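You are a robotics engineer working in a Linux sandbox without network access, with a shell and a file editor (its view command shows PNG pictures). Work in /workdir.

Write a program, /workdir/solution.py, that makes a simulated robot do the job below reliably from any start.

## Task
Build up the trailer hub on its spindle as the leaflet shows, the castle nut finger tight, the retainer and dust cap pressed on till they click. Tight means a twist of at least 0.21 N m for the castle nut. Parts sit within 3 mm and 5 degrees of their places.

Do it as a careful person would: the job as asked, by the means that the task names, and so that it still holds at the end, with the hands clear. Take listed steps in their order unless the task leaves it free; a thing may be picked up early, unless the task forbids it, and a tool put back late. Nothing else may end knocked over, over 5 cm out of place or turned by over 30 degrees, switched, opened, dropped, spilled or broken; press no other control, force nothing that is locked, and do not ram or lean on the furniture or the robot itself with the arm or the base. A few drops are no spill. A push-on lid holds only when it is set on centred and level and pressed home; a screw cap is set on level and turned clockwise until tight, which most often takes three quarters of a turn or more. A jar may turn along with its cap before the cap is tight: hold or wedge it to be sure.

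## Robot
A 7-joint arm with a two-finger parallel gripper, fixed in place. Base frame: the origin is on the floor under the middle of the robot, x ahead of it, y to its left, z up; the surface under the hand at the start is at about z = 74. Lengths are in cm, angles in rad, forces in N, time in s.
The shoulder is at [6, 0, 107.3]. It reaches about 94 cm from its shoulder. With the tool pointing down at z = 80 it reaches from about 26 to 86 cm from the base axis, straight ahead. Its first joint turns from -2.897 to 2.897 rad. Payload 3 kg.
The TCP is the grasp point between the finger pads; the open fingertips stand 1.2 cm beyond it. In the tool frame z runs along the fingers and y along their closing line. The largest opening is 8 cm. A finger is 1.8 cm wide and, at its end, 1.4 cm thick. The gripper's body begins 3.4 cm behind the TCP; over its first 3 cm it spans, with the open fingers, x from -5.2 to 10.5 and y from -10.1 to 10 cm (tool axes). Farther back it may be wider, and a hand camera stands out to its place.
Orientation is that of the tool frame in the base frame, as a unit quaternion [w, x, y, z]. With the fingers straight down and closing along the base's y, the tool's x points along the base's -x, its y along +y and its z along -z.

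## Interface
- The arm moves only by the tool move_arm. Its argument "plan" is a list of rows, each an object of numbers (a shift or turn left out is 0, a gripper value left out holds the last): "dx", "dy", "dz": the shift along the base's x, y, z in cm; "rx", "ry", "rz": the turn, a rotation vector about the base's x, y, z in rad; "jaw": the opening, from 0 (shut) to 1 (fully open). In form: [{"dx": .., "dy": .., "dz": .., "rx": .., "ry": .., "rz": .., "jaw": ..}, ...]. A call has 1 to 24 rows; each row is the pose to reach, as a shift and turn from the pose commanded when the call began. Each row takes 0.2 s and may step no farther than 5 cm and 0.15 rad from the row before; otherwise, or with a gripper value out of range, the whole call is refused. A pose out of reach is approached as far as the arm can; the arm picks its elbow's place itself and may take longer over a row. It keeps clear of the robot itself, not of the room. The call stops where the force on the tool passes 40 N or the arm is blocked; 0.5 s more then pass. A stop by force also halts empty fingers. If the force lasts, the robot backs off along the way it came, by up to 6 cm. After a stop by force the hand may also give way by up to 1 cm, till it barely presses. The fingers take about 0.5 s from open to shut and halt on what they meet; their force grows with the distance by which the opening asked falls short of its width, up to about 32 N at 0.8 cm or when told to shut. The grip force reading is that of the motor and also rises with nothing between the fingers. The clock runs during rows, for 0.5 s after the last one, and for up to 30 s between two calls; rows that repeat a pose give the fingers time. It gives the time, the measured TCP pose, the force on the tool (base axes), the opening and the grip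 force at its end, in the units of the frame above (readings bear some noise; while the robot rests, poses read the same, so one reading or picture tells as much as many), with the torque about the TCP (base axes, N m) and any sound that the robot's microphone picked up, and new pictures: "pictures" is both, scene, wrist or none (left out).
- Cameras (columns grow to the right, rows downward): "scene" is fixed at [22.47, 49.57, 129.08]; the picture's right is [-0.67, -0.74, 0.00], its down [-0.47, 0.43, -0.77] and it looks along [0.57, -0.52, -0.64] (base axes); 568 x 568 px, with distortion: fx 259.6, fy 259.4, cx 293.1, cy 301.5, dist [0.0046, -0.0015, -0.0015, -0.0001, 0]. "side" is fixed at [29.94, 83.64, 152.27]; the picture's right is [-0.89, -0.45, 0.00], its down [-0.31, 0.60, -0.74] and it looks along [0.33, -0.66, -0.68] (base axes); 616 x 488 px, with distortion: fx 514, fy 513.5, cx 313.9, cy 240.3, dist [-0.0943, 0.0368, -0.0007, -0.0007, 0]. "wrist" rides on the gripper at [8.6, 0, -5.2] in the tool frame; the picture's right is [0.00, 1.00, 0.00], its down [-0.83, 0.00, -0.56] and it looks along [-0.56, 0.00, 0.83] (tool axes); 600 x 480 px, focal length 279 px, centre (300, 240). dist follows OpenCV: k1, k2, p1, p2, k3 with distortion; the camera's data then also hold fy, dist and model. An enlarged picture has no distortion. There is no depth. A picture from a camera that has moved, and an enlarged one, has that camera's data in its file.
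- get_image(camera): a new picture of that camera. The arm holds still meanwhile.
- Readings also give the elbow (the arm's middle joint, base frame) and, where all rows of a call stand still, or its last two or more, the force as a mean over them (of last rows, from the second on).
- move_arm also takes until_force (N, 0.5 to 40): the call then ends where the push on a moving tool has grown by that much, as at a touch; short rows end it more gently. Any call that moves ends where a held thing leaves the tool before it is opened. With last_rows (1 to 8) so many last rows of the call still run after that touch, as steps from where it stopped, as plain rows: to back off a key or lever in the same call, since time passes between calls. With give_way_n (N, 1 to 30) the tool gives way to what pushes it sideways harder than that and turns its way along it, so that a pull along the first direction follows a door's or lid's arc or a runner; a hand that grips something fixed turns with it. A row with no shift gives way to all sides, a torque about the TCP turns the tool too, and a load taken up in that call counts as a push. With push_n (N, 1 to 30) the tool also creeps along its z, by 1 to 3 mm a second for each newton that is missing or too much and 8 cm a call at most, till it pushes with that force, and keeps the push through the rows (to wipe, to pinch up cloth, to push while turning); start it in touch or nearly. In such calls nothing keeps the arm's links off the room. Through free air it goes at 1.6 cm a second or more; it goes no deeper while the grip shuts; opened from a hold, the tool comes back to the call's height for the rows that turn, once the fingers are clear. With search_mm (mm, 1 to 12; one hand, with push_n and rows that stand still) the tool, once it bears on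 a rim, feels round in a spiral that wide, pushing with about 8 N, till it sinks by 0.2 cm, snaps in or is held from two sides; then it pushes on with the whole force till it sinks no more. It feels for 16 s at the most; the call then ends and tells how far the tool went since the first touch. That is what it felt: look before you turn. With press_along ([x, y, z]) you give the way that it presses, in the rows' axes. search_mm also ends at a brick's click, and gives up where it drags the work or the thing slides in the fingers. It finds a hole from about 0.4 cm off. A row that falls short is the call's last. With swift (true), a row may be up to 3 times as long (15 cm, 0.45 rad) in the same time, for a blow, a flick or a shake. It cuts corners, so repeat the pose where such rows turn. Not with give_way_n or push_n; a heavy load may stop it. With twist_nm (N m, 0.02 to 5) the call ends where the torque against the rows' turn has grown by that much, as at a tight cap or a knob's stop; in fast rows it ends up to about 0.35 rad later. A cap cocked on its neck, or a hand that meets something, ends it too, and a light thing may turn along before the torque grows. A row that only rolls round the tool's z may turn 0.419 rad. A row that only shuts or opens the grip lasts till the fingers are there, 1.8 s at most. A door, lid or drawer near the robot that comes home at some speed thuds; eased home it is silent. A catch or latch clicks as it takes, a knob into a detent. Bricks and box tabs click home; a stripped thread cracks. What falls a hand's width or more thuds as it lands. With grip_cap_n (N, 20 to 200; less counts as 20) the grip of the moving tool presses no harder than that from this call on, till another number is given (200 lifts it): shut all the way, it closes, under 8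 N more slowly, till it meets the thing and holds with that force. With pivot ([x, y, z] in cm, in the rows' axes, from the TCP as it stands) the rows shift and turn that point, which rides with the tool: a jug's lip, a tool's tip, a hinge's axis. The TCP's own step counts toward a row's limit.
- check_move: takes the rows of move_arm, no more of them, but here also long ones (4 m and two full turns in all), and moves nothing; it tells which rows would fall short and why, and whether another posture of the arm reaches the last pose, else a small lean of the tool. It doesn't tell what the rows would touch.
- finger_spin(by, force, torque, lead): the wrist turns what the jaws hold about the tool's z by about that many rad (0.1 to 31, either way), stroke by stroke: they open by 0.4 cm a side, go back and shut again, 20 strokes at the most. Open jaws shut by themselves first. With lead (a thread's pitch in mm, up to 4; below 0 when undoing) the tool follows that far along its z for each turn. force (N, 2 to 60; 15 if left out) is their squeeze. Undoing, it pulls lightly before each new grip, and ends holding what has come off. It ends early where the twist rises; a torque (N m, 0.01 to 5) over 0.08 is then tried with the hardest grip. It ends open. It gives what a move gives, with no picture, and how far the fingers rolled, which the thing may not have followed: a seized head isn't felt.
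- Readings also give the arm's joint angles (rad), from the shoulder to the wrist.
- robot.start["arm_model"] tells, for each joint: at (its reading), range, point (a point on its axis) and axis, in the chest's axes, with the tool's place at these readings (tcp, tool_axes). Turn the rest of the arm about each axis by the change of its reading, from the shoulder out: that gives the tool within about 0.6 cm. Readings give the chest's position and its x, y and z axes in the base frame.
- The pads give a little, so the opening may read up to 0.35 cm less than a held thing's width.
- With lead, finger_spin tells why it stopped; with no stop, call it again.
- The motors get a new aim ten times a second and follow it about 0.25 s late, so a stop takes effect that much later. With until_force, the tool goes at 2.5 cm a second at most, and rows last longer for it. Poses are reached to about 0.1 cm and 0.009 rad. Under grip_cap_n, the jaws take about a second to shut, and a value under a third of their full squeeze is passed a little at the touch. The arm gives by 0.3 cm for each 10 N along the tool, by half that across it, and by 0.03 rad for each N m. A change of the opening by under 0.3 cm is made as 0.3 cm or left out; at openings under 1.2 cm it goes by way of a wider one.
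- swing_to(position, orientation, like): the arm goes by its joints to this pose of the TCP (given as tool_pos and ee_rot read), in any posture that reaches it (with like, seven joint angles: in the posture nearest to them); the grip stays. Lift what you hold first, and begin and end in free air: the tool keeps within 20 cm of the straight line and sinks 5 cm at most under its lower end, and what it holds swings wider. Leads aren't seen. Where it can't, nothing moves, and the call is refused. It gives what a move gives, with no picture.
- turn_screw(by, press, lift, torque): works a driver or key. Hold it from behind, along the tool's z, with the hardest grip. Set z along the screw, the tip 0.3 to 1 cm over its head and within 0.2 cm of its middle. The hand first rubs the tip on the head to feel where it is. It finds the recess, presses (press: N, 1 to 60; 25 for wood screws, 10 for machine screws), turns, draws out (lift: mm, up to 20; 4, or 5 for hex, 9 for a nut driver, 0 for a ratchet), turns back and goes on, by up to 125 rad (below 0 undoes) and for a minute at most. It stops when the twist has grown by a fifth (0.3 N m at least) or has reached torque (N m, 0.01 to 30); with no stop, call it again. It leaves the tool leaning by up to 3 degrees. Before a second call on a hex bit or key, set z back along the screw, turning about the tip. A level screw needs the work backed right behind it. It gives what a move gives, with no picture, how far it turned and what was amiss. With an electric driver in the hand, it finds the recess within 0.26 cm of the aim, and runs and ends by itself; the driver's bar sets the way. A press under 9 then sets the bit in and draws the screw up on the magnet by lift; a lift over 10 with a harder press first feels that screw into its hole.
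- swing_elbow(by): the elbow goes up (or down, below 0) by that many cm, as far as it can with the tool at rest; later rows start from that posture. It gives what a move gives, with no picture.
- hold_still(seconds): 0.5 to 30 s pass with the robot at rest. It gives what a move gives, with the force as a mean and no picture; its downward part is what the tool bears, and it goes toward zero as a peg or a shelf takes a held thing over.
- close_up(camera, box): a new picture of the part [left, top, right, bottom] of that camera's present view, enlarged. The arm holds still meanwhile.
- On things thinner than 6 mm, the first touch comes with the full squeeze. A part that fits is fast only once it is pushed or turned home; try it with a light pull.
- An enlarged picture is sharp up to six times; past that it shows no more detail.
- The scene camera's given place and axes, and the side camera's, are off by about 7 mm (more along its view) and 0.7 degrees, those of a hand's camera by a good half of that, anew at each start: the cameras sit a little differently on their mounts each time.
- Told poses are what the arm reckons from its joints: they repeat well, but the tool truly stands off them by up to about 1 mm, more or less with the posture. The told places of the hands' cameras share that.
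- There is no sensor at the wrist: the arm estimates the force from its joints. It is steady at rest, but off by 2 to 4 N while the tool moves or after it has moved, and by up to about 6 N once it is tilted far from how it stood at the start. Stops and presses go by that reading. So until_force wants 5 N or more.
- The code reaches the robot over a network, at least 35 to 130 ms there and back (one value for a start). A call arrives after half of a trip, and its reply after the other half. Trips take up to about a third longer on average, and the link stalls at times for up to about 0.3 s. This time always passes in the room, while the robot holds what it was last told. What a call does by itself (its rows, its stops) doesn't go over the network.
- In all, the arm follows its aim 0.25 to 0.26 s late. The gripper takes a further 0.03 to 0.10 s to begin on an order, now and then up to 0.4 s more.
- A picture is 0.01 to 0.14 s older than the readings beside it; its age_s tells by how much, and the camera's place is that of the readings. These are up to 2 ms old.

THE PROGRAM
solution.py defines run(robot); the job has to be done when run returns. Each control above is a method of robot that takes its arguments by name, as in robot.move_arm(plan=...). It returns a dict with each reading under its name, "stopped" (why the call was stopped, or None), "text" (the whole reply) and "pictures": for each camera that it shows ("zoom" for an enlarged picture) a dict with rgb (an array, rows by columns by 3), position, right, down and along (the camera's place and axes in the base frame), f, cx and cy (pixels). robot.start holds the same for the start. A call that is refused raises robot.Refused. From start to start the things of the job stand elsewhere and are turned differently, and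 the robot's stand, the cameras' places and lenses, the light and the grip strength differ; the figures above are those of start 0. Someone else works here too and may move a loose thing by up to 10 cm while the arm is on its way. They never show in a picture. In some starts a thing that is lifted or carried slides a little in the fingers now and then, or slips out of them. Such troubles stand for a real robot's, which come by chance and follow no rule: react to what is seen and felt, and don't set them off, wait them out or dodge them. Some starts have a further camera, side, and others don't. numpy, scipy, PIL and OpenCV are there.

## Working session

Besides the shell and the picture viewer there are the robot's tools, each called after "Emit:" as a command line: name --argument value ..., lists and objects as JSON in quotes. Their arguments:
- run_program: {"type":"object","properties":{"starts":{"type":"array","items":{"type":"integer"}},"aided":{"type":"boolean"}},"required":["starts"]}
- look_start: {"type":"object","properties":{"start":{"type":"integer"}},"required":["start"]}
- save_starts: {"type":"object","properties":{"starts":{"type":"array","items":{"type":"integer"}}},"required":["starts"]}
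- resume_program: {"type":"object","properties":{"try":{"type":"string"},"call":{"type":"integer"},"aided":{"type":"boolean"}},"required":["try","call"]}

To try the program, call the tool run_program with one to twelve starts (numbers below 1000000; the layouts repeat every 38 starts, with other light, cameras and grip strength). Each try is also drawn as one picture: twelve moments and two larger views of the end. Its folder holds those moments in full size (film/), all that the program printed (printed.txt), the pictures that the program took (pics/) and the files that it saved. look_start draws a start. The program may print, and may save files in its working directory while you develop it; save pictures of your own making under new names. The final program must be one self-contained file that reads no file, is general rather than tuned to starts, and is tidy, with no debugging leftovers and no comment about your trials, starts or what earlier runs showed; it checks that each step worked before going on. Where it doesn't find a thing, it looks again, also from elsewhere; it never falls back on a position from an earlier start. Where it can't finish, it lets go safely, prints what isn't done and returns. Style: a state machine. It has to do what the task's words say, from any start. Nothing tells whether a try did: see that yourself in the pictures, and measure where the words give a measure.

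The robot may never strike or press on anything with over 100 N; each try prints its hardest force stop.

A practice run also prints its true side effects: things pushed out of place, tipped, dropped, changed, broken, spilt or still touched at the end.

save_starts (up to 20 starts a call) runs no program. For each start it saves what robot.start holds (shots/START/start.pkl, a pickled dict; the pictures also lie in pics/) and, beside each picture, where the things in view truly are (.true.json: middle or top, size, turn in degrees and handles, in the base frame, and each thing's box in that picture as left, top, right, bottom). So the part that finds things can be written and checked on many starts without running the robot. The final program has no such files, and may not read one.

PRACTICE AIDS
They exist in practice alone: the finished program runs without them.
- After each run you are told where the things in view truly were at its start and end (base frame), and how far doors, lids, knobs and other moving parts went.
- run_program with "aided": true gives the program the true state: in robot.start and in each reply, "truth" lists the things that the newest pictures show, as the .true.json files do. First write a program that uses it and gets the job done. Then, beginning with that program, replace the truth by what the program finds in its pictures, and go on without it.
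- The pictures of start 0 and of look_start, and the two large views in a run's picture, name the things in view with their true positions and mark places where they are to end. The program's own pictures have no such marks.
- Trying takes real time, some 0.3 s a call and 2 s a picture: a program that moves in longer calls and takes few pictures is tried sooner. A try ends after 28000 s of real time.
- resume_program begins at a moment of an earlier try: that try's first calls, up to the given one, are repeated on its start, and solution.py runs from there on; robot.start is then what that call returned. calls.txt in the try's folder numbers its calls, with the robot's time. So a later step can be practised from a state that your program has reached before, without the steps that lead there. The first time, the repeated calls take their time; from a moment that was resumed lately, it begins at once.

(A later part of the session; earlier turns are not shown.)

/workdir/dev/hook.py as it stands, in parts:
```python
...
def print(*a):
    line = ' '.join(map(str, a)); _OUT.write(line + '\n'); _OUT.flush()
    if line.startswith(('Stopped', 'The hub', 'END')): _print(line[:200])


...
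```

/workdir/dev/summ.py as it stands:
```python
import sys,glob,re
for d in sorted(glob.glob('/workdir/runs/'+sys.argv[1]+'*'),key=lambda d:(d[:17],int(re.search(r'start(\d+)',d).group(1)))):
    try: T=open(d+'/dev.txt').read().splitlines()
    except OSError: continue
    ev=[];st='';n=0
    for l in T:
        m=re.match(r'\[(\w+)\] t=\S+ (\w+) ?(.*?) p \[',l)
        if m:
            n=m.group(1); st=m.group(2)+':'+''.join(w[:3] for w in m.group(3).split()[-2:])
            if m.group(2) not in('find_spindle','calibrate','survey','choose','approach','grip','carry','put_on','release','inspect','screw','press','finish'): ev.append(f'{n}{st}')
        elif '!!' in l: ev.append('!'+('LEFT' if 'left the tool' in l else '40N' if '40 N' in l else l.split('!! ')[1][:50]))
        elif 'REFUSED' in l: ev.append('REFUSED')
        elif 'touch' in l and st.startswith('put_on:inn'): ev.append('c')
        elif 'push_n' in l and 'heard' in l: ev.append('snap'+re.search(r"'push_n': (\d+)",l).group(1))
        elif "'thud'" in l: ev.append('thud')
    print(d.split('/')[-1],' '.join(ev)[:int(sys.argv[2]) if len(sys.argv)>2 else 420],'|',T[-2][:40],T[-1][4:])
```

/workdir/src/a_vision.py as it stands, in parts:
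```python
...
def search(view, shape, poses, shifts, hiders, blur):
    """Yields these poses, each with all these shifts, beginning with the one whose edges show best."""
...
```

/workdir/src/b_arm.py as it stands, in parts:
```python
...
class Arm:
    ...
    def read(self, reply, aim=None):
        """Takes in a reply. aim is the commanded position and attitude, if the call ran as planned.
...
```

View /workdir/start0/pics/000_side.png

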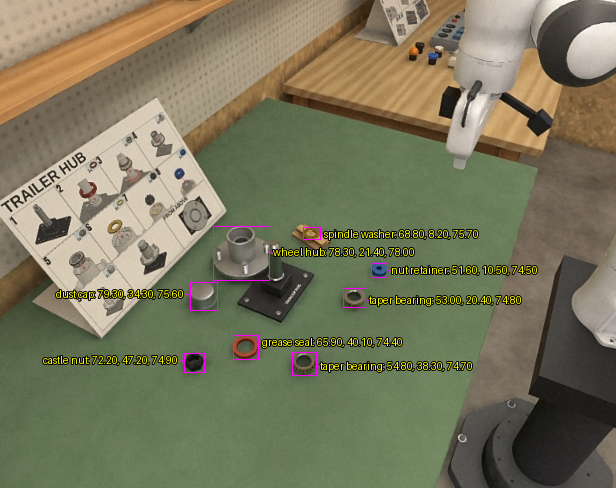

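```bash
cd /workdir && python dev/summ.py 019 500; python dev/summ.py 020 500; sed -n 1,140p runs/020_start3/dev.txt | cut -c1-190
```

```text
019_start0 c 148set_down:casnut snap30 215set_down:duscap snap10 | The hub is built up. t 485.0 calls 246 pictures 65 cpu 33
019_start1 snap30 snap20 | The hub is built up. t 436.8 calls 205 pictures 56 cpu 30
019_start5 39recover:gresea 76set_down:whehub 95set_down:innbea c snap30 snap10 | The hub is built up. t 517.6 calls 271 pictures 71 cpu 39
019_start6 80set_down:nutret snap30 snap20 | The hub is built up. t 450.0 calls 223 pictures 59 cpu 34
019_start7 c 82set_down:whehub snap20 snap30 | The hub is built up. t 462.1 calls 225 pictures 60 cpu 36
019_start8 !LEFT 175recover:nutret !GiveUp the nut retainer isn't in its place | Stopped: the nut retainer isn't in its p t 426.6 calls 204 pictures 57 cpu 32
020_start3 c 143recover:casnut 155recover:casnut 167recover:casnut 179recover:casnut 191recover:casnut 203recover:casnut 215recover:casnut 227recover:casnut 239recover:casnut 251recover:casnut !GiveUp the castle nut couldn't be fitted | Stopped: the castle nut couldn't be fitt t 426.2 calls 257 pictures 73 cpu 32
020_start9 c snap30 snap30 | The hub is built up. t 428.9 calls 209 pictures 57 cpu 26
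020_start10 58recover:innbea !GiveUp the inner bearing is out of reach | Stopped: the inner bearing is out of rea t 97.0 calls 64 pictures 26 cpu 11
020_start11 !LEFT 60recover:innbea 75set_down:innbea thud !LEFT 94recover:innbea c 134set_down:nutret 153set_down:whehub !LEFT 154recover:whehub 169set_down:whehub snap30 snap20 | The hub is built up. t 576.5 calls 313 pictures 79 cpu 38
020_start12 c 82set_down:casnut 100set_down:nutret 118set_down:whehub snap20 snap30 | The hub is built up. t 517.1 calls 265 pictures 67 cpu 35
020_start13 85set_down:casnut snap30 snap30 | The hub is built up. t 450.3 calls 229 pictures 63 cpu 28
020_start14 c 82set_down:casnut 100set_down:nutret snap30 242recover:duscap !GiveUp the dust cap wasn't found | Stopped: the dust cap wasn't found. Not  t 503.9 calls 274 pictures 89 cpu 40
020_start15 80set_down:casnut 98set_down:nutret !LEFT 139recover:outbea !LEFT 154recover:outbea 214recover:casnut !GiveUp the castle nut wasn't found | Stopped: the castle nut wasn't found. No t 337.7 calls 242 pictures 79 cpu 40
020_start16 c c 93set_down:nutret 111set_down:whehub snap30 snap30 | The hub is built up. t 531.2 calls 262 pictures 69 cpu 34
020_start17 59recover:innbea 89set_down:whehub 109set_down:innbea c snap20 snap20 | The hub is built up. t 557.4 calls 277 pictures 73 cpu 28
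020_start18 87set_down:casnut 102recover:nutret 118set_down:nutret snap20 snap20 | The hub is built up. t 499.9 calls 262 pictures 75 cpu 38
020_start19 32recover:gresea !LEFT 71recover:innbea !GiveUp the inner bearing wasn't found | Stopped: the inner bearing wasn't found. t 124.8 calls 87 pictures 36 cpu 15
[1] t=None find_spindle  p [ 32.79  41.53 105.77] op 7.99
    fit[1] SPINDLE_AND_PLATE [58.91 44.66 74.14] tilt 0.6 m 0.84 s 0.53 
[2] t=None calibrate  p [ 32.79  41.53 105.77] op 7.99
    fit[2] SPINDLE [58.64 44.64 74.24] tilt 0.5 m 0.96 s 0.52 
    fit[3] SPINDLE [58.89 44.75 74.04] tilt 0.2 m 0.87 s 0.63 
    fit[4] SPINDLE [58.75 44.52 74.02] tilt 0.1 m 0.84 s 0.63 
    fit[5] SPINDLE [58.71 44.59 74.  ] tilt 0.1 m 0.82 s 0.55 
    fit[6] SPINDLE [58.72 44.6  73.97] tilt 0.1 m 0.86 s 0.56 
    fit[7] SPINDLE [58.74 44.58 74.01] tilt 0.0 m 0.89 s 0.58 
    mount [-0.37 -0.11  0.19  0.06  0.62  0.57] spindle [58.72 44.56 74.  ] 0.786
[15] t=28.4 survey  p [58.68 44.55 88.1 ] op 7.99
    fit[9] SEAL [26.34 52.47 74.01] tilt 0.0 m 0.88 s 0.74 err [ 0.04 -0.03  0.06] true tilt 0
    fit[10] RETAINER [53.16 33.13 74.01] tilt 0.0 m 0.76 s 0.78 err [-0.04  0.03  0.03] true tilt 0
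    fit[11] WASHER [80.53 23.5  74.  ] tilt 0.0 m 0.60 s 0.55 err [ 1.63  0.1  -1.55] true tilt 0
    fit[11] WASHER [78.85 23.44 75.61] tilt 0.0 m 0.89 s 0.58 err [-0.05  0.04  0.06] true tilt 0
    fit[12] HUB [42.88 67.68 74.  ] tilt 0.0 m 0.93 s 0.69 err [-0.02 -0.02  0.  ] true tilt 0
    fit[13] NUT [80.14 47.12 74.  ] tilt 0.0 m 0.87 s 0.47 err [-0.06  0.02 -0.  ] true tilt 0
    fit[14] CAP [69.8  35.07 74.01] tilt 0.0 m 0.69 s 0.62 err [-0.2  -0.03  0.06] true tilt 0
    fit[15] NARROW_END_UP [61.39 28.93 74.  ] tilt 0.0 m 0.21 s 0.40 err [-0.21 -0.07 -0.05] true tilt 180
    fit[15] WIDE_END_UP [61.57 29.03 74.  ] tilt 0.0 m 0.81 s 0.59 err [-0.03  0.03 -0.05] true tilt 180
    fit[16] NARROW_END_UP [45.47 38.38 74.01] tilt 0.0 m 0.88 s 0.62 err [-0.03 -0.02  0.06] true tilt 0
    leaflet [22.75  0.    0.  ]
[26] t=32.1 choose  p [ 41.73  27.62 109.93] op 7.99
[26] t=32.1 approach grease seal p [ 41.73  27.62 109.93] op 7.99
    fit[17] SEAL [26.32 52.53 73.96] tilt 0.0 m 0.88 s 0.69 err [0.02 0.03 0.01] true tilt 0
    grasp yaw 0.00 tilt 0.0 shift [-0.   -0.    1.35] room 5.3
[30] t=39.9 grip grease seal p [26.37 52.44 82.39] op 6.59
    fit[18] SEAL [26.32 52.54 73.93] tilt 0.0 m 0.95 s 0.64 err [ 0.02  0.04 -0.02] true tilt 0
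[36] t=48.0 carry grease seal p [26.34 52.49 77.29] op 3.63 held [-0.03 -0.    1.4 ] [-0.  0. -1.]
    fit[19] SEAL [58.62 44.51 90.52] tilt 0.6 m 0.90 s 0.54 err [-0.18 -0.09  0.07] true tilt 0
[39] t=52.2 put_on grease seal p [58.73 44.59 92.08] op 3.55 held [0.14 0.01 1.56] [-0.01 -0.   -1.  ]
[42] t=59.5 release grease seal p [58.81 44.69 84.09] op 4.37 held [0.14 0.01 1.56] [-0.01 -0.   -1.  ]
[43] t=60.5 inspect grease seal p [58.81 44.69 84.09] op 6.85
    fit[20] SEAL [58.69 44.54 77.87] tilt 0.4 m 0.90 s 0.67 err [-0.01  0.04  0.12] true tilt 0
[46] t=63.0 survey grease seal p [58.7  44.61 94.16] op 6.85
[48] t=65.6 choose grease seal p [ 41.75  27.58 110.01] op 6.85
[48] t=65.6 approach inner bearing p [ 41.75  27.58 110.01] op 6.85
    fit[22] NARROW_END_UP [45.48 38.39 73.97] tilt 0.0 m 0.91 s 0.70 err [-0.02 -0.01  0.02] true tilt 0
    grasp yaw -0.00 tilt 0.0 shift [-0.   -0.    1.35] room 2.8
[52] t=70.8 grip inner bearing p [45.47 38.4  82.38] op 6.36
    fit[23] NARROW_END_UP [45.48 38.39 73.94] tilt 0.0 m 0.96 s 0.70 err [-0.02 -0.01 -0.01] true tilt 0
[58] t=79.6 carry inner bearing p [45.46 38.42 77.31] op 4.29 held [-0.02  0.    1.37] [ 0. -0. -1.]
    fit[24] NARROW_END_UP [58.73 44.58 90.72] tilt 0.2 m 0.92 s 0.57 err [-0.06 -0.03 -0.03] true tilt 0
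[61] t=82.9 put_on inner bearing p [58.72 44.56 92.13] op 4.29 held [-0.02  0.    1.41] [ 0. -0. -1.]
      63 move_arm {'until_force': 6} p [58.66, 44.52, 86.25] F [-0.5, -1.6, -0.7] op 4.29 {"row 15: touch; the commanded pose now lies on the row's line, as far
    fit[25] NARROW_END_UP [58.67 44.51 84.83] tilt 13.5 m 0.94 s 0.45 err [-0.01 -0.07 -0.04] true tilt 14
[66] t=93.2 release inner bearing p [58.43 44.34 84.11] op 4.29 held [-0.   -0.02  1.42] [-0.23  0.02 -0.97]
[67] t=94.2 inspect inner bearing p [58.43 44.34 84.13] op 6.7
    fit[26] NARROW_END_UP [58.71 44.53 78.8 ] tilt 0.6 m 0.97 s 0.65 err [0.01 0.03 0.05] true tilt 1
[70] t=96.7 survey inner bearing p [58.77 44.54 94.16] op 6.7
[72] t=99.2 choose inner bearing p [ 41.77  27.58 110.01] op 6.7
[72] t=99.2 approach wheel hub p [ 41.77  27.58 110.01] op 6.7
    fit[28] HUB [42.93 67.72 74.  ] tilt 0.0 m 0.93 s 0.67 err [ 0.03  0.02 -0.  ] true tilt 0
    grasp yaw 0.00 tilt 0.0 shift [-0.  -0.   6.8] room 10.7
[76] t=106.0 grip wheel hub p [42.89 67.68 87.77] op 7.7
    fit[29] HUB [42.92 67.73 74.  ] tilt 0.0 m 0.93 s 0.64 err [0.02 0.03 0.  ] true tilt 0
[82] t=114.6 carry wheel hub p [42.89 67.73 82.75] op 5.62 held [-0.02  0.    6.86] [-0. -0. -1.]
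    fit[30] HUB [58.77 44.59 90.13] tilt 0.1 m 0.95 s 0.69 err [ 0.07 -0.   -0.07] true tilt 0
[85] t=118.8 put_on wheel hub p [58.75 44.57 97.  ] op 5.62 held [-0.06  0.01  6.87] [ 0.  0. -1.]
      89 move_arm {'until_force': 6} p [58.72, 44.55, 85.15] F [1.3, 0.9, -5.3] op 5.62 {"row 2: touch; the commanded pose now lies on the row's line, as far 
[89] t=131.1 release wheel hub p [58.72 44.55 85.15] op 5.62 held [-0.06  0.01  6.87] [ 0.  0. -1.]
[90] t=132.0 inspect wheel hub p [58.73 44.55 85.17] op 7.99
    fit[31] HUB [58.67 44.5  78.33] tilt 0.4 m 0.90 s 0.63 err [-0.01  0.02 -0.07] true tilt 0
[93] t=134.3 survey wheel hub p [58.69 44.6  94.17] op 7.99
[95] t=136.9 choose wheel hub p [ 41.77  27.58 109.98] op 7.99
[95] t=136.9 approach outer bearing p [ 41.77  27.58 109.98] op 7.99
    fit[33] WIDE_END_UP [61.65 28.98 73.97] tilt 0.0 m 0.92 s 0.61 err [ 0.05 -0.02 -0.08] true tilt 180
    grasp yaw 0.79 tilt 0.0 shift [-0.  -0.   1.8] room 2.0
[99] t=141.8 grip outer bearing p [61.57 29.04 82.82] op 6.4
    fit[34] WIDE_END_UP [61.65 29.01 73.94] tilt 0.0 m 0.91 s 0.66 err [ 0.05  0.01 -0.11] true tilt 180
[105] t=150.3 carry outer bearing p [61.64 28.98 77.74] op 4.29 held [-0.01  0.    1.8 ] [-0.   -0.01 -1.  ]
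    fit[35] WIDE_END_UP [58.7  44.57 90.32] tilt 0.2 m 0.94 s 0.60 err [-0.   -0.03 -0.03] true tilt 180
[108] t=153.8 put_on outer bearing p [58.72 44.58 92.09] op 4.29 held [0.03 0.01 1.77] [-0. -0. -1.]
      110 move_arm {'until_force': 6} p [58.78, 44.49, 87.71] F [3.2, -0.9, -0.4] op 4.29 {"row 9: touch; the commanded pose now lies on the row's line, as far 
[110] t=158.8 release outer bearing p [58.78 44.49 87.71] op 4.29 held [0.03 0.01 1.77] [-0. -0. -1.]
[111] t=159.7 inspect outer bearing p [58.77 44.48 87.69] op 6.7
    fit[36] WIDE_END_UP [58.71 44.55 84.19] tilt 0.1 m 0.98 s 0.73 err [ 0.01  0.05 -0.06] true tilt 180
[114] t=161.8 survey outer bearing p [58.75 44.59 94.08] op 6.7
[116] t=164.4 choose outer bearing p [ 41.75  27.61 109.98] op 6.7
[116] t=164.4 approach spindle washer p [ 41.75  27.61 109.98] op 6.7
    fit[38] WASHER [79.88 23.82 74.  ] tilt 0.0 m 0.32 s 0.44 err [ 0.98  0.42 -0.65] true tilt 0
    fit[38] WASHER [78.93 23.38 75.59] tilt 0.0 m 0.87 s 0.57 err [ 0.03 -0.02  0.04] true tilt 0
    grasp yaw -0.10 tilt 0.0 shift [-0.   -0.    0.95] room 3.3
[120] t=170.1 grip spindle washer p [78.79 23.46 83.54] op 5.81
    fit[39] WASHER [80.5 23.8 74. ] tilt 0.0 m 0.32 s 0.39 err [ 1.6   0.4  -0.65] true tilt 0
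    fit[39] WASHER [78.9  23.39 75.57] tilt 0.0 m 0.92 s 0.55 err [-0.   -0.01  0.02] true tilt 0
[126] t=179.6 carry spindle washer p [78.86 23.43 78.52] op 3.7 held [-0.02 -0.    1.01] [-0.  0. -1.]
    fit[40] WASHER [58.74 44.62 91.1 ] tilt 0.3 m 0.94 s 0.66 err [-0.06 -0.08 -0.05] true tilt 0
[129] t=183.6 put_on spindle washer p [58.73 44.61 92.09] op 3.7 held [-0.01  0.01  0.99] [-0.  0. -1.]
[131] t=187.6 release spindle washer p [58.7  44.53 87.69] op 3.7 held [-0.01  0.01  0.99] [-0.  0. -1.]
[132] t=188.6 inspect spindle washer p [58.7  44.52 87.59] op 6.1
    fit[41] WASHER [58.7  44.52 85.73] tilt 0.3 m 0.98 s 0.66 err [ 0.    0.02 -0.02] true tilt 0
[135] t=190.7 survey spindle washer p [58.68 44.56 94.13] op 6.1
[137] t=193.3 choose spindle washer p [ 41.76  27.54 109.95] op 6.1
[137] t=193.3 approach castle nut p [ 41.76  27.54 109.95] op 6.1
    fit[43] NUT [80.34 47.16 74.01] tilt 0.0 m 0.94 s 0.38 err [0.14 0.06 0.01] true tilt 0
    grasp yaw -3.03 tilt -0.55 shift [-0.31 -0.25  1.8 ] room -2.3
[142] t=202.4 grip castle nut p [79.82 46.83 82.78] op 4.88
      143 move_arm {'until_force': 8} p [80.04, 46.89, 78.48] F [0.1, -0.4, 2.4] op 4.88 {'row 11: the arm was blocked (forearm on something outside)'}
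[143] t=205.5 recover castle nut p [80.04 46.89 78.48] op 4.88
[145] t=209.0 survey castle nut p [80.03 46.9  93.08] op 5.22
    fit[45] NUT [80.13 47.08 74.  ] tilt 0.0 m 0.88 s 0.47 err [-0.07 -0.02 -0.  ] true tilt 0
[149] t=215.8 choose castle nut p [ 41.81  27.61 110.01] op 5.22
[149] t=215.8 approach castle nut p [ 41.81  27.61 110.01] op 5.22
    fit[46] NUT [80.36 47.17 74.01] tilt 0.0 m 0.92 s 0.40 err [0.16 0.07 0.01] true tilt 0
    grasp yaw -3.03 tilt -0.55 shift [-0.31 -0.25  1.8 ] room -2.3
[154] t=225.8 grip castle nut p [79.8  46.8  82.75] op 4.88
      155 move_arm {'until_force': 8} p [80.14, 46.99, 78.52] F [-0.4, 0.7, -1.0] op 4.88 {'row 11: the arm was blocked'}
[155] t=229.0 recover castle nut p [80.14 46.99 78.52] op 4.88
[157] t=232.4 survey castle nut p [80.14 46.97 92.96] op 5.22
    fit[48] NUT [80.12 47.07 74.  ] tilt 0.0 m 0.87 s 0.47 err [-0.08 -0.03 -0.  ] true tilt 0
[161] t=239.2 choose castle nut p [ 41.8   27.54 109.99] op 5.22
[161] t=239.2 approach castle nut p [ 41.8   27.54 109.99] op 5.22
    fit[49] NUT [80.36 47.15 74.  ] tilt 0.0 m 0.91 s 0.38 err [0.16 0.05 0.  ] true tilt 0
    grasp yaw -3.03 tilt -0.55 shift [-0.31 -0.25  1.8 ] room -2.3
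[166] t=249.1 grip castle nut p [79.82 46.83 82.75] op 4.88
      167 move_arm {'until_force': 8} p [80.02, 46.85, 78.44] F [1.4, 0.6, 1.6] op 4.88 {'row 11: the arm was blocked (forearm on something outside)'}
[167] t=252.2 recover castle nut p [80.02 46.85 78.44] op 4.88
[169] t=255.6 survey castle nut p [80.   46.86 93.01] op 5.22
    fit[51] NUT [80.18 47.09 74.  ] tilt 0.0 m 0.88 s 0.47 err [-0.02 -0.01 -0.  ] true tilt 0
[173] t=262.4 choose castle nut p [ 41.8   27.58 109.99] op 5.22
[173] t=262.4 approach castle nut p [ 41.8   27.58 109.99] op 5.22
    fit[52] NUT [80.32 47.15 74.01] tilt 0.0 m 0.93 s 0.33 err [0.12 0.05 0.01] true tilt 0
    grasp yaw -3.03 tilt -0.55 shift [-0.31 -0.25  1.8 ] room -2.2
[178] t=272.1 grip castle nut p [79.87 46.87 82.77] op 4.88
      179 move_arm {'until_force': 8} p [80.32, 47.08, 78.69] F [0.9, 0.4, 1.8] op 4.88 {'row 11: the arm was blocked (forearm on something outside)'}
[179] t=275.8 recover castle nut p [80.32 47.08 78.69] op 4.88
[181] t=279.2 survey castle nut p [80.38 47.08 92.96] op 5.22
    fit[54] NUT [80.15 47.12 74.  ] tilt 0.0 m 0.89 s 0.47 err [-0.05  0.02 -0.  ] true tilt 0
[185] t=285.9 choose castle nut p [ 41.82  27.57 109.96] op 5.22
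[185] t=285.9 approach castle nut p [ 41.82  27.57 109.96] op 5.22
    fit[55] NUT [80.35 47.16 74.  ] tilt 0.0 m 0.93 s 0.38 err [ 0.15  0.06 -0.  ] true tilt 0
    grasp yaw -3.03 tilt -0.55 shift [-0.31 -0.25  1.8 ] room -2.3
[190] t=296.0 grip castle nut p [79.8  46.84 82.74] op 4.88
      191 move_arm {'until_force': 8} p [80.31, 47.1, 78.7] F [0.9, -0.3, -0.5] op 4.88 {'row 11: the arm was blocked'}
[191] t=299.6 recover castle nut p [80.31 47.1  78.7 ] op 4.88
[193] t=303.1 survey castle nut p [80.3  47.05 93.02] op 5.22
    fit[57] NUT [80.14 47.08 74.  ] tilt 0.0 m 0.88 s 0.47 err [-0.06 -0.02 -0.  ] true tilt 0
[197] t=309.8 choose castle nut p [ 41.79  27.6  109.95] op 5.22
[197] t=309.8 approach castle nut p [ 41.79  27.6  109.95] op 5.22
```

```bash
cd /workdir && grep -h -A1 "finger_spin" runs/020_start1[2-4]/dev.txt | cut -c1-260 | head -12; python - <<'E'
import glob,re,numpy as np,collections
G=collections.defaultdict(list)
for f in glob.glob('runs/0[12][0-9]_start*/dev.txt'):
    if not re.search(r'/0(19|20)_',f): continue
    T=open(f).read().splitlines()
    for a,b in zip(T,T[1:]):
        if ' inspect ' in a and 'fit[' in b:
            m=re.search(r'fit\[\d+\] (\w+) \[(.*?)\] tilt (\S+) m (\S+)',b)
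            G[m.group(1)].append((float(m.group(2).split()[2])-74,float(m.group(3)),float(m.group(4))))
for k,v in G.items():
    v=np.array(v); print(k,len(v),'z',np.sort(v[:,0])[[0,1,len(v)//2,-2,-1]].round(2),'tilt',np.sort(v[:,1])[-2:],'m',np.sort(v[:,2])[:3])
E
```

```text
      210 finger_spin {'by': 31, 'force': 15, 'torque': 0.35, 'lead': 1.5} p [68.04, 29.95, 88.17] F [-0.8, 1.9, 0.4] op 4.43 {'fingers rolled': 17.977}
      211 finger_spin {'by': 31, 'force': 15, 'torque': 0.35, 'lead': 1.5} p [68.05, 29.95, 87.99] F [-0.7, 1.1, -0.4] op 4.41 {'the twist at the wrist rose to the torque asked for', 'fingers rolle
[212] t=440.2 inspect castle nut p [68.05 29.95 87.99] op 5.21
--
      173 finger_spin {'by': 31, 'force': 15, 'torque': 0.35, 'lead': 1.5} p [62.95, 0.02, 88.1] F [0.7, 0.3, -2.1] op 4.45 {'fingers rolled': 17.977}
      174 finger_spin {'by': 31, 'force': 15, 'torque': 0.35, 'lead': 1.5} p [62.88, -0.06, 87.7] F [1.2, 0.4, -0.1] op 4.45 {'the twist at the wrist rose to the torque asked for', 'fingers rolle
[175] t=369.7 inspect castle nut p [62.88 -0.06 87.7 ] op 5.24
--
      197 finger_spin {'by': 31, 'force': 15, 'torque': 0.35, 'lead': 1.5} p [62.99, 20.0, 88.49] F [-0.5, 0.5, -0.2] op 4.42 {'fingers rolled': 17.453}
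      198 finger_spin {'by': 31, 'force': 15, 'torque': 0.35, 'lead': 1.5} p [63.01, 20.01, 88.1] F [1.3, 0.2, 1.0] op 4.4 {'the twist at the wrist rose to the torque asked for', 'fingers rolle
[199] t=422.0 inspect castle nut p [63.01 20.01 88.1 ] op 5.21
SEAL 18 z [3.81 3.84 3.87 3.88 3.89] tilt [0.4 0.6] m [0.85 0.87 0.88]
NARROW_END_UP 16 z [4.7  4.74 4.82 4.84 4.85] tilt [1.  2.4] m [0.9  0.91 0.93]
HUB 16 z [4.29 4.3  4.33 4.35 4.35] tilt [0.5 0.6] m [0.84 0.86 0.86]
WIDE_END_UP 16 z [10.16 10.18 10.2  10.24 10.25] tilt [0.5 1. ] m [0.96 0.97 0.97]
WASHER 16 z [11.72 11.72 11.73 11.76 11.77] tilt [0.7 0.7] m [0.93 0.94 0.94]
NUT 14 z [11.94 11.94 11.97 12.01 12.03] tilt [0.2 0.5] m [0.94 0.94 0.94]
RETAINER 14 z [13.18 13.44 13.47 13.49 13.5 ] tilt [0.3 0.4] m [0.47 0.88 0.89]
CAP 12 z [11.77 11.78 11.8  11.81 11.83] tilt [0.3 0.3] m [0.8  0.84 0.84]
```

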